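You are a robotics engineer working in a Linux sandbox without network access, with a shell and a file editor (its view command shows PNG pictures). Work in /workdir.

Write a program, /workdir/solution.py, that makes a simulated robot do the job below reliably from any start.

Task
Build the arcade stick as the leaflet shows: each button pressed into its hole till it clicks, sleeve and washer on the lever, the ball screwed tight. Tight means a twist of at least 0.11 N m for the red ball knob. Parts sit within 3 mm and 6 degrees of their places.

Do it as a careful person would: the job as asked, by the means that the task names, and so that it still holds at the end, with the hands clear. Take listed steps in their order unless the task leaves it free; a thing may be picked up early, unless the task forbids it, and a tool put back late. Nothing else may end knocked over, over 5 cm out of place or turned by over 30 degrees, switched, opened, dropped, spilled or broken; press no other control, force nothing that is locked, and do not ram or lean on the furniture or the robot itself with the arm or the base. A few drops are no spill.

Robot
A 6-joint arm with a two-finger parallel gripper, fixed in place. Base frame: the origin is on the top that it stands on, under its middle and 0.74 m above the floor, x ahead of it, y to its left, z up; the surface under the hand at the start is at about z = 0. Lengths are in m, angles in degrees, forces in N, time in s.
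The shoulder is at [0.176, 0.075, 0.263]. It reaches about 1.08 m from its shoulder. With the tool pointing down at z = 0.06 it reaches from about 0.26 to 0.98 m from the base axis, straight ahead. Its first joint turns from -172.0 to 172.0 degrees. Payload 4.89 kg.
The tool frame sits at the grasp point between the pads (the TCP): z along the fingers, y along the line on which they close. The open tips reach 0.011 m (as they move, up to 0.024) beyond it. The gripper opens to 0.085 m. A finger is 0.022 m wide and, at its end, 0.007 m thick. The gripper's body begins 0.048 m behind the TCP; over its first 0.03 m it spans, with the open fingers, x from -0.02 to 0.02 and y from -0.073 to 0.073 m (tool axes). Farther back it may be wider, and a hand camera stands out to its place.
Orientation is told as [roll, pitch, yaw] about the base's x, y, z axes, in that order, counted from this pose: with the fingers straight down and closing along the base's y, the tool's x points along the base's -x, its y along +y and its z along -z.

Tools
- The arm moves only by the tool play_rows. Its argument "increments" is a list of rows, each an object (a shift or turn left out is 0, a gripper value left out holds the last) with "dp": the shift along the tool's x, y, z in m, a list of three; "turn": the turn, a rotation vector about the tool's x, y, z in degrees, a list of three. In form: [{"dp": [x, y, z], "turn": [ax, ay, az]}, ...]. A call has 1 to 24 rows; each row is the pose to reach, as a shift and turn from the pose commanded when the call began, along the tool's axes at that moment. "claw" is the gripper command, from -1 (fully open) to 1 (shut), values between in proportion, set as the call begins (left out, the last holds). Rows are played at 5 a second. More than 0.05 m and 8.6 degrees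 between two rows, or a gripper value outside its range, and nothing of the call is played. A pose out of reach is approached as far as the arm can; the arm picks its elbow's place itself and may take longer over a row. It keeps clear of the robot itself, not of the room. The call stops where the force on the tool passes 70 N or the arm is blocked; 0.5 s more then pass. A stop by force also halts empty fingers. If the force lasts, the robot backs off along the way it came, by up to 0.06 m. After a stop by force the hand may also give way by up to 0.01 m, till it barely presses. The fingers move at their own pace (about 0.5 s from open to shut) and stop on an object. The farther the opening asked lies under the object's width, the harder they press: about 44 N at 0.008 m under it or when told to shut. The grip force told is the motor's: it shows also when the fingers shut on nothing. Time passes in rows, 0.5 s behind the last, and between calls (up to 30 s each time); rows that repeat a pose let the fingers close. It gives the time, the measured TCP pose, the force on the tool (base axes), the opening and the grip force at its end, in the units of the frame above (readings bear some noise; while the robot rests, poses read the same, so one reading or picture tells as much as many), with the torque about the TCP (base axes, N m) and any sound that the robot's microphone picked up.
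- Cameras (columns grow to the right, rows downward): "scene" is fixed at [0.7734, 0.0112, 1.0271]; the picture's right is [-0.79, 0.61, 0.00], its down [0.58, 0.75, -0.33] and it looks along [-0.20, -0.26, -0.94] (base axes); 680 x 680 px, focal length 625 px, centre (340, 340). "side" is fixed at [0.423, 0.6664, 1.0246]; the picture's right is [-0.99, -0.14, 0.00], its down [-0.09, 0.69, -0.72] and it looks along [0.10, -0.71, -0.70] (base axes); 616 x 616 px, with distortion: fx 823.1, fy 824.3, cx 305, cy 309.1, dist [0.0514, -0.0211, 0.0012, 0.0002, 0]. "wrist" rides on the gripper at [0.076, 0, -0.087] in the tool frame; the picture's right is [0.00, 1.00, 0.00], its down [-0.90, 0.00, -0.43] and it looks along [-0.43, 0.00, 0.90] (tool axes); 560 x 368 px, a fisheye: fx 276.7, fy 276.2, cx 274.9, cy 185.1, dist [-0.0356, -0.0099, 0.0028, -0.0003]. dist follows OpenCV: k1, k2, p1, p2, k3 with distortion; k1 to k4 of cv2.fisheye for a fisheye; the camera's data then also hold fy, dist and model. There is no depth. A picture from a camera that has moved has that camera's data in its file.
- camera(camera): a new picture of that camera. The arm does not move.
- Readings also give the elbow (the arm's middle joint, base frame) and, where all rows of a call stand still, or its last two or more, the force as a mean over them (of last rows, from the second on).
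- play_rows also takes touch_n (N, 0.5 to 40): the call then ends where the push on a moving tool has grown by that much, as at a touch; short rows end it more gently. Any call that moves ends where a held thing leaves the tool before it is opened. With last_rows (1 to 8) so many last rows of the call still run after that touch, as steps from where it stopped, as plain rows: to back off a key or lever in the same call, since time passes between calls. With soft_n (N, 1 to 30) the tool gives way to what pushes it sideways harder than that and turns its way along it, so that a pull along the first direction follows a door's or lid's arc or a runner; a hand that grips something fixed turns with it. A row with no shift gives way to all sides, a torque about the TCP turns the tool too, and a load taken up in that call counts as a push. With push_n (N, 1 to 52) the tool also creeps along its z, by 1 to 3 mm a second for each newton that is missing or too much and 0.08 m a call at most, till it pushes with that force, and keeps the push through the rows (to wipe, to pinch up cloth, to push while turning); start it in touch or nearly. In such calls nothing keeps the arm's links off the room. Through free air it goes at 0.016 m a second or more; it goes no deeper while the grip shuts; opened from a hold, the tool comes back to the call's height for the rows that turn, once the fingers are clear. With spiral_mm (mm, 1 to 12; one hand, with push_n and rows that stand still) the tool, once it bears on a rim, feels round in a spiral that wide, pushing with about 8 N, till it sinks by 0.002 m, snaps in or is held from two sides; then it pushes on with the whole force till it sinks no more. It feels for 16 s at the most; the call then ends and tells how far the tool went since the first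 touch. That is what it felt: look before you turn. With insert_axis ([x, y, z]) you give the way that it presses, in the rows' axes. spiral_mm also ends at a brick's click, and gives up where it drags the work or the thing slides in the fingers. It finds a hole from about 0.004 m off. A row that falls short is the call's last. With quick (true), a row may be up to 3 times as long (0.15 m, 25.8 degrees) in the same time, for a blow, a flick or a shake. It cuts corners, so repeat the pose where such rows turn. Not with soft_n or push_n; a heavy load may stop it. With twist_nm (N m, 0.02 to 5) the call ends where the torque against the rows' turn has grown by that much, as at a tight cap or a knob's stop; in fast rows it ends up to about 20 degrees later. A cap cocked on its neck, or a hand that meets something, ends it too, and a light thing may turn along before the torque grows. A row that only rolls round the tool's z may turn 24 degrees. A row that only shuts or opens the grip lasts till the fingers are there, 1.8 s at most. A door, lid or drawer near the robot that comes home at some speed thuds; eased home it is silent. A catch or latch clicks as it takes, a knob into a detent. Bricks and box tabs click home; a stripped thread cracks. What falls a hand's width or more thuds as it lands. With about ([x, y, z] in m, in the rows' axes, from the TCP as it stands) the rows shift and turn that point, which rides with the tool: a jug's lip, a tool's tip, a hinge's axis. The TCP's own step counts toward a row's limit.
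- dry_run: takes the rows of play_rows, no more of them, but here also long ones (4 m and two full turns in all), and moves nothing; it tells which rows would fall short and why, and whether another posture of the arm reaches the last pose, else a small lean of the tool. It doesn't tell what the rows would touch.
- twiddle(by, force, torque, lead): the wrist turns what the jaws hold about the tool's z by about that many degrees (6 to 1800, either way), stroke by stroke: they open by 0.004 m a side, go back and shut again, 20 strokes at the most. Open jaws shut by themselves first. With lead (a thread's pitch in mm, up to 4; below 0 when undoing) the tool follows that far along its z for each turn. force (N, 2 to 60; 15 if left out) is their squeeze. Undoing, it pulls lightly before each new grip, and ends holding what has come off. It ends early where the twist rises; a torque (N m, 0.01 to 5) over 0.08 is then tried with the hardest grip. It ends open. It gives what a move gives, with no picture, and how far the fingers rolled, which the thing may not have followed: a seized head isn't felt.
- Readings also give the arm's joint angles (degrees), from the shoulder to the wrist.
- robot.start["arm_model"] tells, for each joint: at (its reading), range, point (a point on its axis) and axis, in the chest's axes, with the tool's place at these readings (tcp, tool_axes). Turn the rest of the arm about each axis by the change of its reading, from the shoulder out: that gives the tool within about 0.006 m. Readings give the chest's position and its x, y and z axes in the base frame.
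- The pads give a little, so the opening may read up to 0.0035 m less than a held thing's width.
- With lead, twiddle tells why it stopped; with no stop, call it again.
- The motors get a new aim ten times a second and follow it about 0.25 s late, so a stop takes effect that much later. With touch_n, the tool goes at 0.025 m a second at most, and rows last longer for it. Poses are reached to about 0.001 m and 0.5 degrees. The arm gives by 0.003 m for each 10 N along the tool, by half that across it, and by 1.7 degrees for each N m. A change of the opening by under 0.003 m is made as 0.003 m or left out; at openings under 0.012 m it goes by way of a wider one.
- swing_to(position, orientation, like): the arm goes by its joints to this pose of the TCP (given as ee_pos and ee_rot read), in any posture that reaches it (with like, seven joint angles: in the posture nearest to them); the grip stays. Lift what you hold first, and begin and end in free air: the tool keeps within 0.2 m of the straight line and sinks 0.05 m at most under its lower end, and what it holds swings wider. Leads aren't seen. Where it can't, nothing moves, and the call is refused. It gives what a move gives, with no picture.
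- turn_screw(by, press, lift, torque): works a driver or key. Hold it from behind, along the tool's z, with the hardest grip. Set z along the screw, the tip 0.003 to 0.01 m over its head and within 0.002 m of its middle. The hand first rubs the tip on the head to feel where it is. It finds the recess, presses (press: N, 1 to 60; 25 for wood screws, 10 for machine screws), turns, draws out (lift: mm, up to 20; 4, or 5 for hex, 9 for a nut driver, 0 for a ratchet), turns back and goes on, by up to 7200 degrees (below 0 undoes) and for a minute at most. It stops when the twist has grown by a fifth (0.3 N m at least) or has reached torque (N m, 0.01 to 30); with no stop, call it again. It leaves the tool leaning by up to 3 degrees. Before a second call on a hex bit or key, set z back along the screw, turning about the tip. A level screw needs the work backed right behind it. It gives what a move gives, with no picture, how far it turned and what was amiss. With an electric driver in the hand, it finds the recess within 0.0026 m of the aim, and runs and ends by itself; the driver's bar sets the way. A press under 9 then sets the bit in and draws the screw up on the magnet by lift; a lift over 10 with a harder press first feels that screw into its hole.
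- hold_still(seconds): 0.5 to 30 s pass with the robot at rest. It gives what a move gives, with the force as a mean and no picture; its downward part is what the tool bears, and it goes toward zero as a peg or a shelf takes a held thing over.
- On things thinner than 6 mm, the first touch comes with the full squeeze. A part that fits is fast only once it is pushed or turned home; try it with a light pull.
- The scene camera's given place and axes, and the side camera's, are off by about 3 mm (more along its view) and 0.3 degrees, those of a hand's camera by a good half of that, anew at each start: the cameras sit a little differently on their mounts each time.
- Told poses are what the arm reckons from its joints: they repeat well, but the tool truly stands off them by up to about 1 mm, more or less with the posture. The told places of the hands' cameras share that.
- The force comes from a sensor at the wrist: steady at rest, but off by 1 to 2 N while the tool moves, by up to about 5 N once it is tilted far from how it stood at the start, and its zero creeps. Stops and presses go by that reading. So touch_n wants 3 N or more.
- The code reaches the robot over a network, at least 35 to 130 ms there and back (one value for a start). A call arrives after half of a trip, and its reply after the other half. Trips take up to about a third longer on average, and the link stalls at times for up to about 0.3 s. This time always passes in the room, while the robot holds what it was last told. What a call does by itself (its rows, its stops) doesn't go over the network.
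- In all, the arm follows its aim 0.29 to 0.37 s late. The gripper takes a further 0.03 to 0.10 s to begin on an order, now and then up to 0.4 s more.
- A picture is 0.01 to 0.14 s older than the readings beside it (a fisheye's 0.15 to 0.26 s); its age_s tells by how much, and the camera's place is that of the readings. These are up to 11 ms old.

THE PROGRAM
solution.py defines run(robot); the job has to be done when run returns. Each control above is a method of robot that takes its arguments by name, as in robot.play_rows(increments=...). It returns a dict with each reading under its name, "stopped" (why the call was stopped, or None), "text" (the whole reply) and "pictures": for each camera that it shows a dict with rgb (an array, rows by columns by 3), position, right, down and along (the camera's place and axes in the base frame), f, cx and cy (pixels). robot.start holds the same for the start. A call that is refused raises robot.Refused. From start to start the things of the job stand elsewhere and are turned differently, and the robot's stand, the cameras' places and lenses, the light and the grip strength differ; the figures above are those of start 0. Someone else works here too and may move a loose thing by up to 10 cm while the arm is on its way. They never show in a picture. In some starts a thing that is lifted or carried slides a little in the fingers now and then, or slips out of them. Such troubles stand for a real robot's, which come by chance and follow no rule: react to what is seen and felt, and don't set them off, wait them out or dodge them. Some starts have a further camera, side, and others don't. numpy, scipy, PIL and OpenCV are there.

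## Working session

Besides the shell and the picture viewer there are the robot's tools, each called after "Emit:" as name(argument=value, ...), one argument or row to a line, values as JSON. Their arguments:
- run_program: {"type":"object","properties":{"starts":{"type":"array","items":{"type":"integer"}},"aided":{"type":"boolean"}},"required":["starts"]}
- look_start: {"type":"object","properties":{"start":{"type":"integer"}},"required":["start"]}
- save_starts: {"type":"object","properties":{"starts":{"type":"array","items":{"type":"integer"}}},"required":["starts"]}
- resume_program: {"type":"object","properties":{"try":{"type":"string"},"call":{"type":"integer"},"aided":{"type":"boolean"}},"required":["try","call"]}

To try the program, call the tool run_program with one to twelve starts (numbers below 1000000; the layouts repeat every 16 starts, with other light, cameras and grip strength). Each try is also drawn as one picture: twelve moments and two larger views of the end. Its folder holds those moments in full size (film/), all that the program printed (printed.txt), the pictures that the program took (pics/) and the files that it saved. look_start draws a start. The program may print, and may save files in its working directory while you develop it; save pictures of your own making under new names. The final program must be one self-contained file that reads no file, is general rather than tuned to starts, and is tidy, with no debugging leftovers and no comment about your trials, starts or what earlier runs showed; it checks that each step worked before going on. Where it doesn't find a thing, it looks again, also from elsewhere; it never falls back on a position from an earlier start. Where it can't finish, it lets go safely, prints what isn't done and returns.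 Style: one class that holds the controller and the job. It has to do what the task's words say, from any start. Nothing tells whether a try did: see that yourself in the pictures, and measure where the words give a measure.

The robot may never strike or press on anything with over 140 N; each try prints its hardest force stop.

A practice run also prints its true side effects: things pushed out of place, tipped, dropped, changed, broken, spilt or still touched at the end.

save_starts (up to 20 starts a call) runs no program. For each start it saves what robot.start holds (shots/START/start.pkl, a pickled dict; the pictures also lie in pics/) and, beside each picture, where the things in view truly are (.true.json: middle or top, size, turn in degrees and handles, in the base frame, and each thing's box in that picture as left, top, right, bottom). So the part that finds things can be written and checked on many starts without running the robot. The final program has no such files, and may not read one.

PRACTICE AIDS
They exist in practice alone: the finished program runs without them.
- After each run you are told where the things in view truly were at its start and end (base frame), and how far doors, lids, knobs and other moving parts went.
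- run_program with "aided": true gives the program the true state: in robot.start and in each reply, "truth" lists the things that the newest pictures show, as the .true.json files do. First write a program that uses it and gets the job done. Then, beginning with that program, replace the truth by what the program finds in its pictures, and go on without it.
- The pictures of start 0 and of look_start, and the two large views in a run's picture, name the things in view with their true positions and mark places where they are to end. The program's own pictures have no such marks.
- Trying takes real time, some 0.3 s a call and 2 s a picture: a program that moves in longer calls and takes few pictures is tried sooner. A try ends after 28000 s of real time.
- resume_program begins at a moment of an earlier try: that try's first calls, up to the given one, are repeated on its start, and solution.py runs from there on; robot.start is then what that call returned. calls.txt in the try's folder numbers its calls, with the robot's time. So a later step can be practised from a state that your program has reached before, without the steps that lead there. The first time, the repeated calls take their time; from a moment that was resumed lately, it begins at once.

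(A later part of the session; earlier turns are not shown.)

```bash
cd /workdir; cat src/a_head.py src/b_vision.py
```

```text
"""Builds the arcade stick of the leaflet: ten buttons, then sleeve, washer and ball.

Lengths are in metres and angles in degrees. A pose is a position and a matrix whose
columns are its axes, both in the robot's base frame.
"""
import itertools
from types import SimpleNamespace as Record

import cv2
import numpy as np
from scipy import ndimage
from scipy.optimize import least_squares
from scipy.spatial.transform import Rotation

MM = 0.001
X, Y, UP = np.eye(3)
DOWN = np.diag([-1.0, 1.0, -1.0])

# The kit. Places are told from the middle of the panel, with y towards the leaflet.
LEAFLET_PLAN = [
    ("white", 50, 70), ("orange", 90, 70),
    ("red", -8, 10), ("blue", 32, 24), ("yellow", 72, 24), ("green", 112, 18),
    ("yellow", -13, -31), ("green", 27, -17), ("red", 67, -17), ("blue", 107, -23),
]
HOLES = np.array([[x, y, 0] for _, x, y in LEAFLET_PLAN]) * MM
HOLE_RADII = np.array([12.5] * 2 + [15.5] * 8) * MM
LEVER = np.array([-88, -5, 0]) * MM
STEPS = [(name, hole) for (name, _, _), hole in zip(LEAFLET_PLAN, HOLES)]
STEPS += [(name, LEVER) for name in ("sleeve", "washer", "ball")]
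THREAD_PITCH, THREAD_TURNS = 1 * MM, 6
TIGHT = 0.2  # N m, well over the 0.11 that the task asks for
HARDEST_PRESS = 56  # N
LEVER_HEIGHT, RING_RADIUS = 33 * MM, 30 * MM
LABEL = np.array([[-136, -85.5], [-46, -85.5], [-58, -68.3], [-136, -68.3]]) * MM
BOARD_TOP, PANEL_TOP = 9 * MM, 64 * MM
CASE_HALF = np.array([145, 95, 27.5]) * MM
BOARD_HALF = np.array([320, 155, 4.5]) * MM
SHEET_HALF = np.array([210, 150, 2]) * MM
SHEET_LEAN = 61.0
SHEET_DRAWINGS = np.array([[[-160, 105], [-85, 92], [-100, 42], [-177, 60]],
                           [[-41, -59], [57, -75], [45, -135], [-55, -112]],
                           [[77, -66], [189, -66], [189, -135], [77, -135]]]) * MM
BOARD_BEHIND, SHEET_BEHIND = 50 * MM, 306 * MM
PEG_SEAT = 17 * MM
PEGS = np.array([[-200, 35, 0], [-200, 100, 0], [262, 35, 0]]) * MM  # from the board's middle


def make_shape(pieces, hold, depth, tilts, entry, seat):
    """A turned part, from convex pieces of (height, radius) in mm about its middle.

    The pads take it at the height `hold`, that is `depth` behind their tips. `tilts` are the
    angles off upright at which it stands, lies and, less often, leans on something. Its
    middle is `entry` over the panel where it begins to fit, and `seat` once it is home.
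    """
    pieces = [np.array(piece) * MM for piece in pieces]
    half, radius = np.vstack(pieces).max(axis=0)
    return Record(pieces=pieces, half=half, radius=radius, hold=hold * MM, depth=depth * MM,
                  tilts=tilts, entry=entry * MM, seat=seat * MM)


def button_shape(rim):
    return make_shape([[(-16, rim - 3.7), (-14.5, rim - 2.2), (6, rim - 2.2)],
                       [(6, rim), (10, rim), (11, rim - 1)],
                       [(11, rim - 4.1), (13.5, rim - 4.1), (15.3, rim - 6.7), (16, 2)]],
                      8, 7, (0, 83, 25, 55, 115, 150), 16, -6)


BUTTON, SMALL_BUTTON = button_shape(16.8), button_shape(13.8)
SLEEVE = make_shape([[(-11.5, 7), (11.5, 7)]], 6, 8, (0, 90, 55), 44.5, 11.5)
WASHER = make_shape([[(-1.2, 19), (1.2, 19)]], 0, 5, (0,), 24.2, 1.2)
BALL = make_shape([[(17.5 * np.cos(a), 17.5 * np.sin(a)) for a in np.radians(np.linspace(0, 151, 14))]],
                  0, 11, (0,), 48.3, 39.3)
SHAPES = {"red": BUTTON, "blue": BUTTON, "yellow": BUTTON, "green": BUTTON, "orange": SMALL_BUTTON,
          "white": SMALL_BUTTON, "sleeve": SLEEVE, "washer": WASHER, "ball": BALL}
KIN = {**{name: name for name in SHAPES}, "ball": "red", "sleeve": "white"}  # alike from afar
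CELL = 2.5 * MM
SURVEYS = [[(-0.25, 0.07), (-0.25, -0.2), (0.25, -0.2), (0.25, 0.07), (0, 0.1)],
           [(-0.33, 0.22), (-0.46, -0.05), (-0.3, -0.34), (0, -0.28), (0.3, -0.34), (0.46, -0.05),
            (0.33, 0.22), (0.12, 0.06), (-0.12, 0.06)]]
BORES = {"sleeve": 4.8 * MM, "washer": 8.2 * MM}
# Middle hue, half width of the hues and least saturation.
HUES = {"red": (357, 14, 0.42), "ball": (357, 14, 0.42), "orange": (27, 11, 0.56),
        "yellow": (57, 12, 0.5), "green": (145, 17, 0.42), "blue": (228, 11, 0.52)}
COLOUR_AXES = np.array([[0.33, 0.33, 0.33], [1.8, -1.8, 0], [1, 1, -2]], np.float32).T

# The arm, its stand and its hand.
SHOULDER = np.array([0.06, 0.0, 0.263])
UPPER_ARM, FOREARM, WRIST_SIDE, WRIST_NECK, HAND = 0.425, 0.392, 0.134, 0.1, 0.2421
JOINT_LOW = np.array([-169, -70, 8, -60, 22, -174])
JOINT_HIGH = np.array([169, 110, 162, 210, 158, 174])
STAND_MIDDLE, STAND_HALF = np.array([0.012, -0.045, 0.085]), np.array([0.15, 0.178, 0.017])
POLE = np.array([-0.085, -0.168, 0.6])
LENS = np.array([0.076, 0.0, -0.087])
FULL_GAP = 0.085


def turn(axis, angle):
    """The rotation by an angle about an axis; a stack of them for many angles."""
    return Rotation.from_rotvec(np.multiply.outer(np.radians(angle), axis)).as_matrix()


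def unit(vectors):
    return vectors / (np.linalg.norm(vectors, axis=-1, keepdims=True) + 1e-12)


def angle_between(a, b):
    return np.degrees(np.arccos(np.clip(np.sum(unit(a) * unit(b), axis=-1), -1, 1)))


def frame_along(axis):
    """The frame that the shortest turn gives whose z is the axis."""
    hinge = np.cross(UP, axis)
    return turn(unit(hinge) if np.linalg.norm(hinge) > 1e-9 else X, angle_between(UP, axis))


def circle(radius, count):
    angles = np.arange(count) * 2 * np.pi / count
    return radius * np.stack([np.cos(angles), np.sin(angles), 0 * angles], axis=1)


def corners(low, high):
    return np.array(list(itertools.product(*zip(low, high))))


# ---------------------------------------------------------------- the arm's geometry

def solve_arm(position, axes, spare=5):
    """Joint angles for tool poses, elbow up; NaN where a joint has less than `spare` left."""
    wrist = position - HAND * axes[..., 2] - SHOULDER
    with np.errstate(invalid="ignore", divide="ignore"):
        heading = (np.arctan2(wrist[..., 1], wrist[..., 0])
                   - np.arcsin(WRIST_SIDE / np.hypot(wrist[..., 0], wrist[..., 1])))
        ahead = np.stack([np.cos(heading), np.sin(heading), 0 * heading], axis=-1)
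        side = np.cross(UP, ahead)
        neck = unit(np.cross(axes[..., 2], side))
        end = wrist - WRIST_NECK * neck
        out, rise = np.sum(end * ahead, axis=-1), end[..., 2]
        elbow = np.arccos((out ** 2 + rise ** 2 - UPPER_ARM ** 2 - FOREARM ** 2)
                          / (2 * UPPER_ARM * FOREARM))
        lift = np.arctan2(out, rise) - np.arctan2(FOREARM * np.sin(elbow),
                                                  UPPER_ARM + FOREARM * np.cos(elbow))
        pitch = lift + elbow - np.arctan2(-neck[..., 2], np.sum(neck * ahead, axis=-1))
        swing = np.arccos(np.sum(axes[..., 2] * side, axis=-1))
        roll = np.arctan2(np.sum(axes[..., 1] * neck, axis=-1), -np.sum(axes[..., 0] * neck, axis=-1))
    joints = np.degrees(np.stack([heading, lift, elbow, pitch, swing, roll], axis=-1))
    allowed = (joints >= JOINT_LOW + spare) & (joints <= JOINT_HIGH - spare)
    return np.where(allowed.all(axis=-1, keepdims=True), joints, np.nan)


def arm_chain(joints):
    """The tool's poses for rows of joint angles, and the centres of balls that cover the links.

    Six balls are on the upper arm, then seven on the forearm and the rest on the wrist.
    """
    heading, lift, elbow, pitch, swing, roll = np.radians(joints).T[..., None]
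    ahead = np.cos(heading) * X + np.sin(heading) * Y
    side = np.cross(UP, ahead)
    knee = SHOULDER + UPPER_ARM * (np.sin(lift) * ahead + np.cos(lift) * UP)
    end = knee + FOREARM * (np.sin(lift + elbow) * ahead + np.cos(lift + elbow) * UP)
    neck = np.cos(lift + elbow - pitch) * ahead - np.sin(lift + elbow - pitch) * UP
    z = np.cos(swing) * side + np.sin(swing) * np.cross(side, neck)
    x = -np.cos(roll) * neck - np.sin(roll) * np.cross(z, neck)
    wrist = end + WRIST_SIDE * side + WRIST_NECK * neck
    links = list(np.linspace(SHOULDER, knee, 6) + WRIST_SIDE * side)
    links += [end + share * (knee - end) for share in np.linspace(0.12, 0.9, 7)]
    links += [end + offset * side for offset in (-0.012, 0.04, 0.09)]
    links += [wrist - offset * neck for offset in (0.12, 0.06)] + [wrist - 0.02 * z, wrist + 0.03 * z]
    return wrist + HAND * z, np.stack([x, np.cross(z, x), z], axis=-1), np.stack(links, axis=1)


def tip_reach(gap):
    """How far the fingertips stand beyond the grasp point at an opening."""
    return np.interp(gap, [0, 0.014, 0.034, 0.05, 0.07, 0.085],
                     [0.024, 0.0242, 0.0232, 0.021, 0.0163, 0.011])


def hand_balls(gap):
    """Balls (x, y, z, radius in tool axes) that cover the gripper and its camera."""
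    tip, pad = tip_reach(gap), gap / 2
    finger = [(x, pad + y, tip - back, 0.0015) for x in (-0.01, -0.005, 0, 0.005, 0.01)
              for y in (0.001, 0.006) for back in (0.001, 0.007, 0.013)]
    finger += [(x, pad + radius, tip - back, radius + 0.001) for x in (-0.007, 0.007)
               for back, radius in ((0.02, 0.004), (0.027, 0.006), (0.035, 0.007))]
    knuckle, root = np.array([pad + 0.02, tip - 0.052]), np.array([0.052 + 0.1 * gap, -0.075])
    finger += [(x, *(knuckle + share * (root - knuckle)), 0.014)
               for x in (-0.007, 0.007) for share in (0, 0.33, 0.67, 1)]
    finger += [(x, pad + 0.007, tip - 0.046, 0.009) for x in (-0.012, 0.012)]
    finger += [(0, pad / 2 + 0.012, -0.05, 0.022), (0, 0.04, -0.088, 0.025)]
    body = [(0, 0, z, 0.044) for z in (-0.105, -0.135, -0.17)]
    body += [(0.081, y, -0.102, 0.027) for y in (-0.01, 0.01)] + [(0.055, 0, -0.125, 0.028)]
    body += [(-0.046, 0, z, 0.028) for z in (-0.098, -0.124)]
    return np.vstack([finger, np.array(finger) * [1, -1, 1, 1], body])


def solid_distance(solid, points):
    """Signed distance to a box (three half sizes) or a cylinder (radius and half length)."""
    local = np.abs((points - solid.centre) @ solid.axes)
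    if len(solid.half) == 2:
        local = np.stack([np.hypot(local[..., 0], local[..., 1]), local[..., 2]], axis=-1)
    beyond = local - solid.half
    return np.linalg.norm(np.maximum(beyond, 0), axis=-1) + np.minimum(beyond.max(axis=-1), 0)


def make_solid(centre, axes, *half):
    return Record(centre=np.asarray(centre, float), axes=axes, half=np.array(half))


def make_part(name, centre, axis=UP, score=0.0):
    return Record(name=name, shape=SHAPES[name], centre=np.asarray(centre, float), axis=axis, score=score)


def is_upright(part):
    return angle_between(part.axis, UP) < 10


def apart(part, other):
    return np.linalg.norm((part.centre - other.centre)[:2])


def part_solid(part):
    return make_solid(part.centre, frame_along(part.axis), part.shape.radius, part.shape.half)


def rest_height(shape, axis):
    """How high a part's middle is above the surface on which it rests with this axis."""
    heights, radii = np.vstack(shape.pieces).T
    return np.max(radii * np.hypot(axis[0], axis[1]) - heights * axis[2])


# ---------------------------------------------------------------- pictures

def make_view(picture, error=(0,) * 6):
    """A picture with its camera, corrected by a shift and a turn (radians) in the camera's axes."""
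    left, _, right = np.linalg.svd(np.column_stack([picture[key] for key in ("right", "down", "along")]))
    rgb = cv2.GaussianBlur(np.asarray(picture["rgb"], np.float32), (0, 0), 0.7)
    view = Record(rgb=rgb, tone=np.log(rgb + 15), origin=np.array(picture["position"], float),
                  axes=left @ right, focal=np.array([picture["f"], picture.get("fy", picture["f"])]),
                  middle=np.array([picture["cx"], picture["cy"]]) - 0.5,
                  fisheye=np.array(picture["dist"]) if picture.get("model") == "fisheye" else None,
                  boxes=[], clear=np.pad(np.ones(np.subtract(rgb.shape[:2], 6), np.float32), 3))
    if view.fisheye is not None:
        rows, columns = np.indices(view.clear.shape)
        view.clear[np.hypot(columns - view.middle[0], rows - view.middle[1]) > 0.95 * view.focal[0]] = 0
    return corrected(view, np.asarray(error, float))


def corrected(view, error):
    return Record(**{**vars(view), "origin": view.origin + view.axes @ error[:3], "clear": view.clear.copy(),
                     "axes": view.axes @ Rotation.from_rotvec(error[3:]).as_matrix()})


def project(view, points):
    local = (points - view.origin) @ view.axes
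    if view.fisheye is None:
        return local[..., :2] / np.maximum(local[..., 2:], 0.02) * view.focal + view.middle
    off_axis = np.linalg.norm(local[..., :2], axis=-1, keepdims=True) + 1e-12
    angle = np.arctan2(off_axis, local[..., 2:])
    bent = angle * np.polyval(np.r_[view.fisheye[::-1], 1], np.minimum(angle, 1.6) ** 2)
    return local[..., :2] / off_axis * bent * view.focal + view.middle


def sample(image, pixels):
    """The image's values at an array of pixels; zero outside it."""
    flat = np.asarray(pixels, np.float32).reshape(-1, 2)
    padded = np.pad(flat, ((0, -len(flat) % 1000 + 1000), (0, 0))).reshape(-1, 1000, 2)
    values = cv2.remap(image, padded, None, cv2.INTER_LINEAR).reshape(-1, *image.shape[2:])
    return values[:len(flat)].reshape(*pixels.shape[:-1], *image.shape[2:])


def hidden(view, bodies):
    """A copy of a view in which convex bodies, each given by its corners, count as not seen."""
    view = corrected(view, np.zeros(6))
    for points in bodies:
        if len(points) <= 16:
            points = np.vstack([np.linspace(a, b, 9) for a, b in itertools.combinations(points, 2)])
        points = points[unit(points - view.origin) @ view.axes[:, 2] > 0.2]
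        if len(points):
            hull = cv2.convexHull(np.round(project(view, points)).astype(np.int32))
            cv2.fillConvexPoly(view.clear, hull, 0)
            cv2.polylines(view.clear, [hull], True, 0, 3)
    return view


def in_sight(view, points):
    """Whether none of the boxes that stand about lies between the camera and points."""
    free = np.ones(points.shape[:-1], bool)
    for box in view.boxes:
        start, ways = (view.origin - box.centre) @ box.axes, (points - view.origin) @ box.axes + 1e-9
        middle, half = -start / ways, box.half / np.abs(ways)
        free &= np.maximum((middle - half).max(axis=-1), 0) > np.minimum((middle + half).min(axis=-1), 1)
    return free


def piece_points(part, count=32):
    """The corners of each convex piece of a part."""
    frame = frame_along(part.axis)
    return [part.centre + np.vstack([circle(radius, count) + height * UP for height, radius in piece]) @ frame.T
            for piece in part.shape.pieces]


def hand_bodies(gap):
    """Convex bodies, in tool axes, that cover what the hand camera sees of the gripper."""
    tip, pad = tip_reach(gap), gap / 2
    finger = [corners([-0.011, pad, tip - 0.04], [0.011, pad + 0.0075, tip]),
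              corners([-0.008, pad, tip - 0.04], [0.008, pad + 0.014, tip - 0.013]),
              corners([-0.02, pad - 0.001, -0.08], [0.02, pad + 0.04, tip - 0.038])]
    palm = corners([-0.02, -0.07, -0.08], [0.02, 0.07, tip - 0.058])
< truncated lines 308-323 >
...h - off) / 5 + 0.5, 0, 1) * np.clip((saturation - least) / 0.12 + 0.5, 0, 1)
                * np.clip(value / 0.06 - 1, 0, 1))
    blue = view.tone[..., 2] - view.tone[..., 0]
    if name == "washer":
        cue = -over_surroundings(view.tone[..., 1]) / 0.2
    elif on_panel:
        cue = -over_surroundings(np.clip(blue, 0, 0.5)) / 0.055
    else:
        cue = over_surroundings(paleness(view)) / 0.2
    return np.float32(np.clip(blue / 0.06 + 1, 0, 1) * (saturation < 0.42) * np.clip(cue - 0.5, 0, 1))


def paleness(view):
    return view.tone.min(axis=2)


def greenness(view):
    return 2 * (view.tone[..., 1] - view.tone[..., 0])


def blob_scores(colours, shape):
    """How much a colour map of the table looks like a lone part of a shape at each cell."""
    smooth = ndimage.gaussian_filter(colours, 1.2)

    def ring(radius):
        return np.sort([np.roll(smooth, shift, axis=(0, 1))
                        for shift in np.round(circle(radius / CELL, 16)[:, :2]).astype(int)], axis=0)

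    if shape is WASHER:
        return ring(13 * MM)[:8].mean(axis=0) - 0.5 * (smooth + ring(24 * MM)[8])
    inside = (ndimage.gaussian_filter(colours, 1.7) + ndimage.gaussian_filter(colours, 3.5)) / 2
    return inside - ring(np.hypot(shape.radius, shape.half) + 8 * MM)[-3:].mean(axis=0)


def find_edges(view, pixels, normals, reach, kind="step"):
    """Looks along normals for a colour step, a rise in brightness or a dark line.

    Gives the offsets in pixels, and weights from 0 (nothing there) to 1; NaN where it is hidden.
    """
    steps = np.arange(-reach - 2, reach + 2.01, 0.5)
    across = normals[:, None, ::-1] * [1, -1]
    line = pixels[:, None] + steps[:, None] * normals[:, None]
    strips = [sample(view.rgb, line + shift * across) for shift in (-1, 0, 1)]
    profile = sum(strips) / 3
    grey = profile.mean(axis=2)
    if kind == "line":
        response = np.minimum(grey[:, :-8], grey[:, 8:]) + (grey[:, :-8] + grey[:, 8:]) / 2 - 2 * grey[:, 4:-4]
    elif kind == "rise":
        response = grey[:, 6:-2] - grey[:, 2:-6]
    else:
        response = (np.linalg.norm((profile[:, 6:-2] - profile[:, 2:-6]) @ COLOUR_AXES, axis=2)
                    - np.linalg.norm((strips[2] - strips[0])[:, 4:-4] @ COLOUR_AXES, axis=2))
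    steps, inner = steps[5:-5], response[:, 1:-1]
    peaks = np.where((inner >= response[:, :-2]) & (inner > response[:, 2:]), np.maximum(inner, 0), 0)
    rows, best = np.arange(len(pixels)), np.argmax(peaks * np.exp(-(steps / reach) ** 2), axis=1)
    before, peak, after = (response[rows, best + shift] for shift in range(3))
    offsets = steps[best] + np.clip(0.25 * (after - before) / (2 * peak - before - after + 1e-6), -0.25, 0.25)
    contrast = peaks[rows, best] / (grey[rows, best + 5] + 25)
    weights = np.clip((contrast - 0.03) / 0.08 if kind == "step" else (contrast - 0.1) / 0.15, 0, 1)
    return offsets, np.where(sample(view.clear, pixels) > 0.99, weights, np.nan)


def outline(view, part):
    """Points on a part's visible edges, their normals in the picture, and which lie on its rim."""
    pieces = piece_points(part)
    pixels = [project(view, piece).astype(np.float32) for piece in pieces]
    hulls = [cv2.convexHull(flat, returnPoints=False)[:, 0] for flat in pixels]
    loops = [(piece[hull], True) for piece, hull in zip(pieces, hulls)]
    facing = part.axis @ unit(view.origin - part.centre)
    if part.name in BORES and abs(facing) > 0.45:
        end = part.centre + np.sign(facing) * part.shape.half * part.axis
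        radii = [BORES[part.name]] + [part.shape.radius] * (part.shape is SLEEVE)
        loops += [(end + circle(radius, 32) @ frame_along(part.axis).T, False) for radius in radii]
    found = []
    for index, (loop, outer) in enumerate(loops):
        loop = np.vstack([loop, loop[:1]])
        flat = project(view, loop)
        lengths = np.r_[0, np.cumsum(np.linalg.norm(np.diff(flat, axis=0), axis=1))]
        marks = np.arange(0, lengths[-1], 2.0)
        points = np.stack([np.interp(marks, lengths, column) for column in loop.T], axis=1)
        normals = unit(np.diff(flat, axis=0))[np.searchsorted(lengths, marks, "right") - 1, ::-1] * [1, -1]
        keep, seen = np.ones(len(points), bool), project(view, points)
        for other in set(range(len(pieces))) - {index} if outer else ():
            polygon = pixels[other][hulls[other]]
            sides = unit(np.roll(polygon, -1, axis=0) - polygon)[:, ::-1] * [1, -1]
            keep &= (seen @ sides.T - np.sum(polygon * sides, axis=1)).max(axis=1) > 0.3
        found.append((points[keep], normals[keep], np.full(keep.sum(), outer)))
    return [np.concatenate(column) for column in zip(*found)]


def displaced(part, motion, score=0.0):
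    """A part shifted, and turned about its middle by a rotation vector in radians."""
    axis = Rotation.from_rotvec(motion[3:]).apply(part.axis)
    return make_part(part.name, part.centre + motion[:3], axis, score)


def fit_part(views, part, freedoms, reaches=(3, 2.5, 2)):
    """Fits a part's outline to the edges in views; its score is the share of the outline that fits.

    Each row of `freedoms` is a motion that the part may make, as large as it is likely to be.
    """
    freedoms, amounts, fitted = np.asarray(freedoms, float), np.zeros(len(freedoms)), part
    for reach in reaches:
        found = []
        for view in views:
            points, normals, _ = outline(view, fitted)
            pixels = project(view, points)
            moves = freedoms[:, None, :3] + np.cross(freedoms[:, None, 3:], points - fitted.centre)
            slopes = np.sum((project(view, points + 0.01 * moves) - pixels) * normals, axis=2).T / 0.01
            offsets, weights = find_edges(view, pixels, normals, reach)
            found.append((slopes, offsets, np.where(in_sight(view, points + MM * UP), weights, np.nan)))
        slopes, offsets, weights = (np.concatenate(column) for column in zip(*found))
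        seen = np.isfinite(weights)
        if seen.sum() < 12:
            return displaced(part, np.zeros(6))
        slopes, offsets, weights, step = slopes[seen], offsets[seen], weights[seen], 0 * amounts
        for scale in (2.0, 1.0, 0.6, 0.6):
            trust = weights / (1 + ((offsets - slopes @ step) / scale) ** 2)
            step = np.linalg.solve(slopes.T * trust @ slopes + np.eye(len(step)),
                                   slopes.T @ (trust * offsets) - amounts)
        amounts = amounts + step
        fitting = weights @ np.exp(-(offsets - slopes @ step) ** 2)
        fitted = displaced(part, amounts @ freedoms, fitting / max(seen.sum(), 0.7 * len(seen)))
    return fitted


def slide_match(view, part, colours, span):
    """Slides a part over its surface to where its outline fits best."""
    points, normals, outer = outline(view, part)
    pixels, normals, outer = project(view, points)[::2], normals[::2], outer[::2]
    slope = (project(view, part.centre + MM * np.array([X, Y])) - project(view, part.centre)) / MM
    steps = np.arange(-span, span + 0.1 * MM, 1.25 * MM)
    shifts = np.stack(np.meshgrid(steps, steps), axis=-1).reshape(-1, 2)
    moved = pixels + (shifts @ slope)[:, None]
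    across, along = (np.sum((sample(view.tone, moved + way) - sample(view.tone, moved - way)) ** 2, axis=-1)
                     for way in (normals, normals[:, ::-1] * [1, -1]))
    scores = (across - along) / (across + along + 0.05)
    scores += outer * (sample(colours, moved - 2 * normals) - sample(colours, moved + 2 * normals))
    scores = np.mean(scores * sample(view.clear, moved), axis=1)
    return displaced(part, np.r_[shifts[np.argmax(scores)], 0, 0, 0, 0], scores.max())


def colour_share(view, part):
    """How much of a part on the panel has its colour, just within its outline."""
    points, normals, outer = outline(view, part)
    pixels = (project(view, points) - 3 * normals)[outer & in_sight(view, points + MM * UP)]
    return sample(colour_map(view, part.name, True), pixels).sum() / max(len(pixels), 1)


def ball_axis(views, ball):
    """The axis that best explains dents in a ball's outline by its flat, and how clearly it does."""
    normals, dents, weights = [], [], []
    for view in views:
        sight = view.origin - ball.centre
        lean = BALL.radius / np.linalg.norm(sight)
        ways = (circle(np.sqrt(1 - lean ** 2), 120) + lean * UP) @ frame_along(sight).T
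        pixels = project(view, ball.centre + (BALL.radius - MM) * ways)
        outward = project(view, ball.centre + BALL.radius * ways) - pixels
        scale = np.linalg.norm(outward, axis=1)
        offsets, trust = find_edges(view, pixels, unit(outward), np.round(3 * scale.mean()))
        dent, trust, basis = 1 - offsets / scale, np.nan_to_num(trust), circle(1, 120) + UP
        for _ in range(5):
            even = trust / (1 + (dent / 0.3) ** 2)
            dent = dent - basis @ np.linalg.solve(basis.T * even @ basis + np.eye(3), basis.T @ (even * dent))
        normals, dents, weights = normals + [ways], dents + [dent], weights + [trust]
    axes = np.array([yaw @ turn(X, tilt) @ UP for tilt in range(30, 180, 6)
                     for yaw in turn(UP, np.arange(0, 360, 6))])
    flat = rest_height(BALL, UP)
    expected = (BALL.radius - flat / np.maximum(-axes @ np.vstack(normals).T, flat / BALL.radius)) / MM
    dents = np.concatenate(dents)
    gains = (np.minimum(dents ** 2, 1) - np.minimum((dents - expected) ** 2, 1)) @ np.concatenate(weights)
    return axes[np.argmax(gains)], gains.max()


def border(polygon, spacing):
    """Points along a flat, anticlockwise polygon and the outward normals there."""
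    points, normals = [], []
    polygon = np.pad(np.array(polygon, float), ((0, 0), (0, 1)))
    for a, b in zip(polygon, np.roll(polygon, -1, axis=0)):
        count = max(1, int(np.linalg.norm(b - a) / spacing))
        points += [a + (index + 0.5) / count * (b - a) for index in range(count)]
        normals += [np.cross(unit(b - a), UP)] * count
    return np.array(points), np.array(normals)


def rectangle(half, inset=0.0):
    return (half[:2] - inset) * np.array([[1, 1], [-1, 1], [-1, -1], [1, -1]])


def case_polygons(holes):
    squares = [HOLES[hole, :2] + rectangle(np.full(2, HOLE_RADII[hole])) for hole in holes]
    return [rectangle(CASE_HALF, 2 * MM)] + [polygon[::-1] for polygon in squares + [LABEL]]


def search_flat(views, solid, polygons, channel, span, swing):
    """Shifts and turns a flat thing to where polygons on its face stand out most; gives it and how well.

    The channel is high within an anticlockwise polygon and low within a clockwise one.
    """
    images = [channel(view) for view in views]
    points, normals = map(np.vstack, zip(*(border(polygon, 0.03) for polygon in polygons)))
    widths = np.resize([2, 14, 4, 9], len(points))[:, None] * MM
    marks = np.stack([points - widths * normals, points + widths * normals]) + solid.half[2] * UP

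    def contrasts(poses):
        points = (solid.centre + (poses * [1, 1, 0])[:, None, None]
                  + marks @ (turn(UP, poses[:, 2]) @ solid.axes).transpose(0, 2, 1)[:, None])
        total = seen = 0
        for view, image in zip(views, images):
            pixels = project(view, points)
            values, clear = sample(image, pixels), sample(view.clear, pixels).min(axis=1)
            total = total + np.mean(clear * np.tanh((values[:, 0] - values[:, 1]) / 0.4), axis=1)
            seen = seen + clear.mean(axis=1)
        return total / np.maximum(seen, 0.6)

    step = np.array([0.02, 0.02, 8.0])
    ranges = [np.arange(-(limit // size), limit // size + 1) * size
              for limit, size in zip((span, span, swing), step)]
    poses = np.array(list(itertools.product(*ranges)))
    around = np.array(list(itertools.product((-1, 0, 1), repeat=3)))
    for kept in (150, 40, 10, 4, 2, 1):
        scores = np.concatenate([contrasts(poses[first:first + 2000]) for first in range(0, len(poses), 2000)])
        best, step = poses[np.argsort(-scores)[:kept]], step / 2
        poses = np.unique((best[:, None] + around * step).reshape(-1, 3).round(6), axis=0)
    return (make_solid(solid.centre + best[0] * [1, 1, 0], turn(UP, best[0, 2]) @ solid.axes, *solid.half),
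            scores.max())


def fit_case(views, case, holes, focus=None):
    """Fits the case to its empty holes and its print, above all near a place in focus.

    Gives the case, the share of its marks that fit and, with no focus, the hand camera's error.
    """
    ring = circle(1, 32)
    edge, edge_normals = border(rectangle(CASE_HALF, 2 * MM), 0.02)
    label, label_normals = border(LABEL, 0.008)
    groups = [(LEVER + circle(RING_RADIUS, 64), circle(1, 64), "line", 1.0),
              (label, label_normals, "rise", 0.5), (edge, -edge_normals, "rise", 0.2)]
    if len(holes):
        groups.append((np.vstack([HOLES[hole] + HOLE_RADII[hole] * ring for hole in holes]),
                       np.tile(ring, (len(holes), 1)), "rise", 1.0))
    scales = np.r_[0.01, 0.01, 3, 0.5, np.array([2 * MM] * 3 + [0.004] * 3) * (focus is None)]

    def state(amounts):
        x, y, yaw, bleed, *error = amounts * scales
        return make_solid(case.centre + [x, y, 0], turn(UP, yaw) @ case.axes, *CASE_HALF), bleed, np.array(error)

    def pixels(view, moved, points):
        return project(view, moved.centre + (points + CASE_HALF[2] * UP) @ moved.axes.T)

    def misfit(amounts, matches):
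        moved, bleed, error = state(amounts)
        cameras = [corrected(view, error) for view in views]
        return np.concatenate([amounts / 2] + [
            weights * (np.sum((pixels(cameras[index], moved, points) - found) * normals, axis=1)
                       + bleed * (kind == "rise"))
            for index, points, found, normals, weights, kind in matches])

    amounts = np.zeros(10)
    for reach in (9, 4, 2.5):
        (moved, _, error), matches, expected = state(amounts), [], 0
        for (index, view), (points, ways, kind, worth) in itertools.product(enumerate(views), groups):
            view = corrected(view, error)
            flat = pixels(view, moved, points)
            normals = unit(pixels(view, moved, points + MM * np.cross(ways, UP)) - flat)[:, ::-1] * [1, -1]
            offsets, weights = find_edges(view, flat, normals, reach, kind)
            if focus is not None:
                worth = worth / np.hypot(1, np.linalg.norm(points - focus, axis=1) / 0.05)
            expected += np.sum(worth * np.isfinite(weights))
            matches.append((index, points, flat + offsets[:, None] * normals, normals,
                            worth * np.nan_to_num(weights), kind))
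        amounts = least_squares(misfit, amounts, args=(matches,), loss="soft_l1", f_scale=0.4, max_nfev=20).x
    moved, _, error = state(amounts)
    weights = np.concatenate([match[4] for match in matches])
    fitting = weights @ (np.abs(misfit(amounts, matches)[len(amounts):]) < 1.2 * weights)
    return moved, fitting / max(expected, 8), error
```

```bash
cd /workdir; cat src/c_motion.py
```

```text
class ArcadeBuilder:
    """The controller and the job. A RuntimeError ends one attempt at a step, not the job."""

    def __init__(self, robot):
        self.robot = robot
        self.sounds = ""
        self.read(robot.start)
        self.aim, self.aim_axes = self.position, self.axes
        self.case = self.board = self.sheet = None
        self.done = 0  # steps of the leaflet
        self.loose = []
        self.load = None  # the held part, in tool axes
        self.lens_error, self.scene_error = np.zeros(6), np.zeros(3)

    # ------------------------------------------------------------ what is in the way

    def on_case(self, place, height=0.0):
        """The base-frame point at a height over a place on the panel."""
        return self.case.centre + self.case.axes @ place + (CASE_HALF[2] + height) * UP

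    def mounted(self):
        return [make_part(name, self.on_case(place, SHAPES[name].seat)) for name, place in STEPS[:self.done]]

    def missing(self, like):
        """The names of the parts not yet mounted that look like a given one."""
        return [name for name, _ in STEPS[self.done:] if KIN[name] == KIN[like]]

    def held(self):
        return make_part(self.load.name, self.position + self.axes @ self.load.centre, self.axes @ self.load.axis)

    def hold(self, part):
        self.load = make_part(part.name, (part.centre - self.position) @ self.axes, part.axis @ self.axes)

    def fixtures(self):
        """The table, the robot's stand and the large things of the job."""
        solids = [make_solid(-UP, np.eye(3), 3, 3, 1), make_solid(STAND_MIDDLE, np.eye(3), *STAND_HALF),
                  make_solid(POLE, np.eye(3), 0.04, 0.5),
                  make_solid(SHOULDER * [1, 1, 0], np.eye(3), 0.085, 0.34)]
        if self.case:
            level = self.sheet.axes @ turn(X, -SHEET_LEAN)
            foot = make_solid(self.sheet.centre * [1, 1, 0] + level[:, 1] * 0.03, level, 0.213, 0.095, 3 * MM)
            solids += [self.case, self.board, self.sheet, foot,
                       make_solid(self.on_case(LEVER), np.eye(3), 5 * MM, LEVER_HEIGHT)]
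            solids += [make_solid(self.board.centre + self.board.axes @ peg, np.eye(3), 6 * MM, 17 * MM)
                       for peg in PEGS]
        return solids

    def obstacles(self, but=None):
        solids = self.fixtures() + [part_solid(part) for part in self.loose if part is not but]
        for part in self.mounted():
            solids += [make_solid(part.centre, np.eye(3), *np.abs(piece).max(axis=0)[::-1])
                       for piece in part.shape.pieces[-2:]]
        return solids

    def floor(self, points):
        """The height of the surface under points: the table, the board or the panel."""
        heights = np.zeros(np.shape(points)[:-1])
        for solid, top in ((self.board, BOARD_TOP), (self.case, PANEL_TOP)):
            local = np.abs((points - solid.centre) @ solid.axes)
            heights = np.where(np.all(local[..., :2] < solid.half[:2], axis=-1), top, heights)
        return heights

    @staticmethod
    def clearances(joints, gap, solids, load=None):
        """For each row of joint angles, how far arm, hand and load stay from each solid.

        The last column tells how far the hand stays from the arm itself.
        """
        balls = hand_balls(gap)
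        if load:
            balls = np.vstack([balls, [*load.centre, np.hypot(load.shape.radius, load.shape.half)]])
        position, axes, links = arm_chain(joints)
        hand = position[:, None] + balls[:, :3] @ axes.transpose(0, 2, 1)
        points = np.concatenate([hand, links[:, 3:]], axis=1)
        radii = np.r_[balls[:, 3], [0.053] * (links.shape[1] - 3)]
        columns = [(solid_distance(solid, points) - radii).min(axis=1) for solid in solids]
        large = balls[:, 3] > 0.012
        spans = np.linalg.norm(hand[:, None, large] - links[:, :14, None], axis=-1)
        columns.append(((spans - balls[large, 3]).min(axis=2) - ([0.075] * 6 + [0.045] * 8)).min(axis=1))
        return np.stack(columns, axis=1)

    def pose_costs(self, positions, axes, gap, solids, room):
        """A cost for each tool pose: infinite if out of reach or with less room, else low if roomy."""
        joints = solve_arm(positions, axes)
        costs = np.full(len(joints), np.inf)
        valid = np.isfinite(joints[:, 0])
        if valid.any():
            spare = self.clearances(joints[valid], gap, solids) - room
            crowding = 30 * np.exp(-np.maximum(spare, 0) / (3 * MM)).sum(axis=1)
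            effort = np.abs(joints[valid] - self.joints) @ [0.01, 0.01, 0.01, 0.01, 0.01, 0.012]
            costs[valid] = np.where(spare.min(axis=1) > 0, crowding + effort, np.inf)
        return costs

    # ------------------------------------------------------------ moving

    def read(self, reply):
        self.position = np.array(reply["ee_pos"], float)
        self.axes = Rotation.from_euler("xyz", reply["ee_rot"], degrees=True).as_matrix() @ DOWN
        self.joints = np.delete(np.array(reply["joint angles"], float), 2)
        self.gap = reply["finger_gap"]
        self.force = np.array(reply.get("mean force", reply["wrist_force"]), float)
        self.moment = np.array(reply["moment"], float)
        self.sounds += str(reply.get("heard", ""))
        return reply

    def rest(self, seconds=0.5):
        self.read(self.robot.hold_still(seconds=seconds))

    def rows(self, poses):
        return [{"dp": (self.aim_axes.T @ (position - self.aim)).tolist(),
                 "turn": Rotation.from_matrix(self.aim_axes.T @ axes).as_rotvec(degrees=True).tolist()}
                for position, axes in poses]

    def play(self, poses, **options):
        """Leads the tool through poses; gives the reason if it was stopped on the way."""
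        for first in range(0, len(poses), 20):
            batch = poses[first:first + 20]
            stopped = self.read(self.robot.play_rows(increments=self.rows(batch), **options))["stopped"]
            if stopped:
                self.aim, self.aim_axes = self.position, self.axes
                return stopped
            self.aim, self.aim_axes = batch[-1]
        return None

    def line(self, position, axes=None, speed=0.1, **options):
        """Moves the tool along a straight line."""
        twist = Rotation.from_matrix(self.aim_axes.T @ (self.aim_axes if axes is None else axes))
        count = int(max(np.linalg.norm(position - self.aim) * 5 / speed,
                        np.degrees(twist.magnitude()) / 6)) + 1
        return self.play([(self.aim + share * (position - self.aim),
                           self.aim_axes @ Rotation.from_rotvec(share * twist.as_rotvec()).as_matrix())
                          for share in np.arange(1, count + 1) / count], **options)

    def settle(self, position, axes, within=0.35 * MM):
        """Nudges the aim in free air till the measured pose is the wanted one."""
        for _ in range(4):
            askew = np.degrees(Rotation.from_matrix(self.axes.T @ axes).magnitude())
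            if np.linalg.norm((self.position - position) * [1, 1, 0.5]) < within and askew < 0.7:
                break
            self.aim, self.aim_axes = self.position, self.axes
            self.line(position, axes, speed=0.05)

    def set_gap(self, gap):
        self.play([(self.aim, self.aim_axes)], claw=float(np.clip(1 - 2 * gap / FULL_GAP, -1, 1)))

    def roll_to(self, angle, step, sink=0.0, **options):
        """Turns the last joint towards an angle, by `step` a row, sinking by `sink` for each full turn."""
        by = np.clip(angle - self.joints[5], -23 * step, 23 * step)
        count = int(abs(by) / step) + 1
        rows = [{"turn": [0, 0, float(part)], "dp": [0, 0, float(sink * part / 360)]}
                for part in by * np.arange(1, count + 1) / count]
        stopped = self.read(self.robot.play_rows(increments=rows, **options))["stopped"]
        self.aim, self.aim_axes = self.position, self.axes
        return stopped

    @staticmethod
    def raised(joints, height):
        """Joint angles with the tool lifted to a height, and drawn in or out if it has to be."""
        (position,), (axes,), _ = arm_chain(joints[None])
        outward = unit((position - SHOULDER) * [1, 1, 0])
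        for shift in (0, -0.02, 0.02, -0.05, 0.05, -0.1, 0.1, -0.2):
            lifted = solve_arm(position + max(0, height - position[2]) * UP + shift * outward, axes, 0)
            if np.isfinite(lifted[0]):
                return lifted
        return joints

    def routes(self, goal):
        """Ways to a posture as lists of postures, the short and low ones first."""
        yield [self.joints, goal]
        for height in (0.11, 0.14, 0.17, 0.21, 0.26, 0.33):
            yield [self.joints, self.raised(self.joints, height), self.raised(goal, height), goal]
        for height, share in itertools.product((0.0, 0.15, 0.25), (0.5, 0, 1)):
            middle = self.joints + share * (goal - self.joints)
            middle[1:5] = 5, 105, 110, 90
            yield [self.joints, self.raised(self.joints, height), middle, self.raised(goal, height), goal]

    def clear_route(self, goal, gap):
        """The first route that keeps its distance from all things, or None."""
        unseen_parts = make_solid(-UP, np.eye(3), 3, 3, 1 + BOARD_TOP + 2 * BUTTON.half)
        solids = self.obstacles() + [unseen_parts]
        for route in self.routes(goal):
            path = np.vstack([np.linspace(a, b, int(np.abs(b - a).max() / 1.5) + 2)
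                              for a, b in zip(route, route[1:])])
            room = self.clearances(path, max(self.gap, gap or 0), solids, self.load)
            places = arm_chain(path)[0]
            needed = 0.022
            for end in (0, -1):
                away = np.linalg.norm(places - places[end], axis=1, keepdims=True)
                needed = np.minimum(needed, room[end] - 0.3 * np.abs(room[end]) + 0.15 * away)
            if np.all(room >= needed):
                return route
        return None

    def travel(self, position, axes, gap=None):
        """Takes the tool through free air to a pose, and sets the opening on the way if asked."""
        goal = solve_arm(position, axes, 0)
        route = np.isfinite(goal[0]) and self.clear_route(goal, gap)
        if not route:
            raise RuntimeError("there is no clear way")
        poses = []
        for a, b in zip(route, route[1:]):
            places, frames, _ = arm_chain(np.linspace(a, b, 200))
            turns = Rotation.from_matrix(frames[:-1].transpose(0, 2, 1) @ frames[1:]).magnitude()
            steps = np.linalg.norm(np.diff(places, axis=0), axis=1)
            progress = np.r_[0, np.cumsum(np.maximum(steps / 0.04, np.degrees(turns) / 7))]
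            marks = np.linspace(0, progress[-1], int(progress[-1]) + 2)[1:]
            shares = np.r_[np.interp(marks, progress, np.linspace(0, 1, 200)), 1]
            poses += zip(*arm_chain(a + shares[:, None] * (b - a))[:2])
        self.aim, self.aim_axes = (self.aim + self.position) / 2, self.axes
        stopped = self.play(poses, **({} if gap is None else {"claw": 1 - 2 * gap / FULL_GAP}))
        if stopped or np.linalg.norm(self.position - position) > 6 * MM:
            self.aim, self.aim_axes = self.position, self.axes
            raise RuntimeError(stopped or "the arm fell short")

    def cheapest(self, positions, axes, costs, gap, trouble):
        """The index of the cheapest tool pose to which there is a clear way."""
        for index in np.argsort(costs)[:25]:
            goal = solve_arm(positions[index], axes[index], 0)
            if np.isfinite(costs[index] + goal[0]) and self.clear_route(goal, gap):
                return index
        raise RuntimeError(trouble)

    def face(self, target, distance, elevation=80, others=(), gap=0.06):
        """Brings the hand camera to look at a point, from a side unlike the directions `others`."""
        leans = [np.eye(3)] + [turn(hinge, tilt) for hinge in circle(1, 8) for tilt in (14, 28, 42)]
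        frames = np.array([lean @ yaw @ DOWN for lean in leans for yaw in turn(UP, np.arange(0, 360, 30))])
        axes = np.repeat(frames, 2, axis=0)
        sights = np.einsum("nij,nj->ni", axes, np.tile(turn(Y, [-6, -19]) @ UP, (len(frames), 1)))
        positions = target - distance * sights - axes @ LENS
        costs = self.pose_costs(positions, axes, gap, self.obstacles(), 0.014)
        costs += 0.3 * np.abs(90 - angle_between(-sights, UP) - elevation)
        costs += 0.1 * angle_between(axes[..., 2], -UP)
        beams = target - np.linspace(0.02, distance, 16)[:, None, None] * sights
        for solid in self.fixtures()[1:]:
            if solid is not self.board and solid.half.max() > 0.05:
                costs += 1500 * np.maximum(0, 0.022 - solid_distance(solid, beams).min(axis=0))
        for other in others:
            costs += 0.7 * np.maximum(0, 55 - angle_between(sights, other))
        best = self.cheapest(positions, axes, costs, gap, "there is no place to look from")
        self.travel(positions[best], axes[best], gap)
        return sights[best]

    def plan_grasp(self, part):
        """The grasp that comes nearest to taking the part from its top, along its axis."""
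        shape = part.shape
        standing = is_upright(part)
        ends = (1, -1) if shape is SLEEVE and not standing else (1,)
        slants = np.arange(-48, 49, 6) if standing else np.arange(-140, 141, 7)
        grasps = []
        for end, yaw, slant in itertools.product(ends, turn(UP, np.arange(0, 360, 15)), slants):
            axes = frame_along(end * part.axis) @ yaw @ DOWN @ turn(Y, slant)
            tilt = angle_between(axes[:, 2], -UP)
            if tilt > 56 or abs(axes[2, 1]) > 0.45:
                continue
            low_side = -np.sign(axes[2, 0].round(3))
            for shy, aside in np.array([(0, 0), (2, 3), (4, 7), (5.5, 0)]) * MM:
                pinch = np.array([aside * low_side, 0, tip_reach(2 * shape.radius) - shape.depth + shy])
                cost = (max(abs(slant), 0 if standing else 38) + 40 * (abs(slant) > 3)
                        + 40 * (abs(slant) > 56) + 0.1 * tilt + 60 * abs(axes[2, 1]) + 4000 * shy)
                grasps.append((part.centre + end * shape.hold * part.axis - axes @ pinch, axes, end, cost))
        positions, axes, ends, costs = map(np.array, zip(*grasps))
        solids, gap = self.obstacles(but=part), 2 * shape.radius + 11 * MM
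        for back, opening in ((0, 2 * shape.radius), (0, gap), (0.016, gap), (0.036, gap)):
            left = np.isfinite(costs)
            costs[left] += 0.5 * self.pose_costs(positions[left] - back * axes[left, :, 2], axes[left],
                                                 opening, solids, 0.7 * MM)
        best = self.cheapest(positions - 0.036 * axes[..., 2], axes, costs, gap, "it cannot be grasped where it is")
        return Record(position=positions[best], axes=axes[best], gap=gap, end=ends[best])

    def plan_release(self, choices, gap):
        """The best tool pose for the load, out of choices of (its centre, its tilt, a cost)."""
        level = frame_along(DOWN @ self.load.axis)
        hinge = unit(np.cross(UP, level[:, 2]))
        poses = [(centre - axes @ self.load.centre, axes, cost + 0.2 * angle_between(axes[:, 2], -UP))
                 for centre, tilt, cost in choices
                 for axes in turn(UP, np.arange(0, 360, 15)) @ self.case.axes @ turn(hinge, tilt) @ level.T @ DOWN
                 if angle_between(axes[:, 2], -UP) < 62]
        if not poses:
            raise RuntimeError("it is held the wrong way")
        positions, axes, costs = map(np.array, zip(*poses))
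        for back, opening in ((0, self.gap), (0, gap), (0.036, gap)):
            left = np.isfinite(costs)
            costs[left] += 0.5 * self.pose_costs(positions[left] - back * axes[left, :, 2], axes[left],
                                                 opening, self.obstacles(), 1.2 * MM)
        best = self.cheapest(positions + 0.045 * UP, axes, costs, None, "there is no room for the hand")
        return positions[best], axes[best]
```

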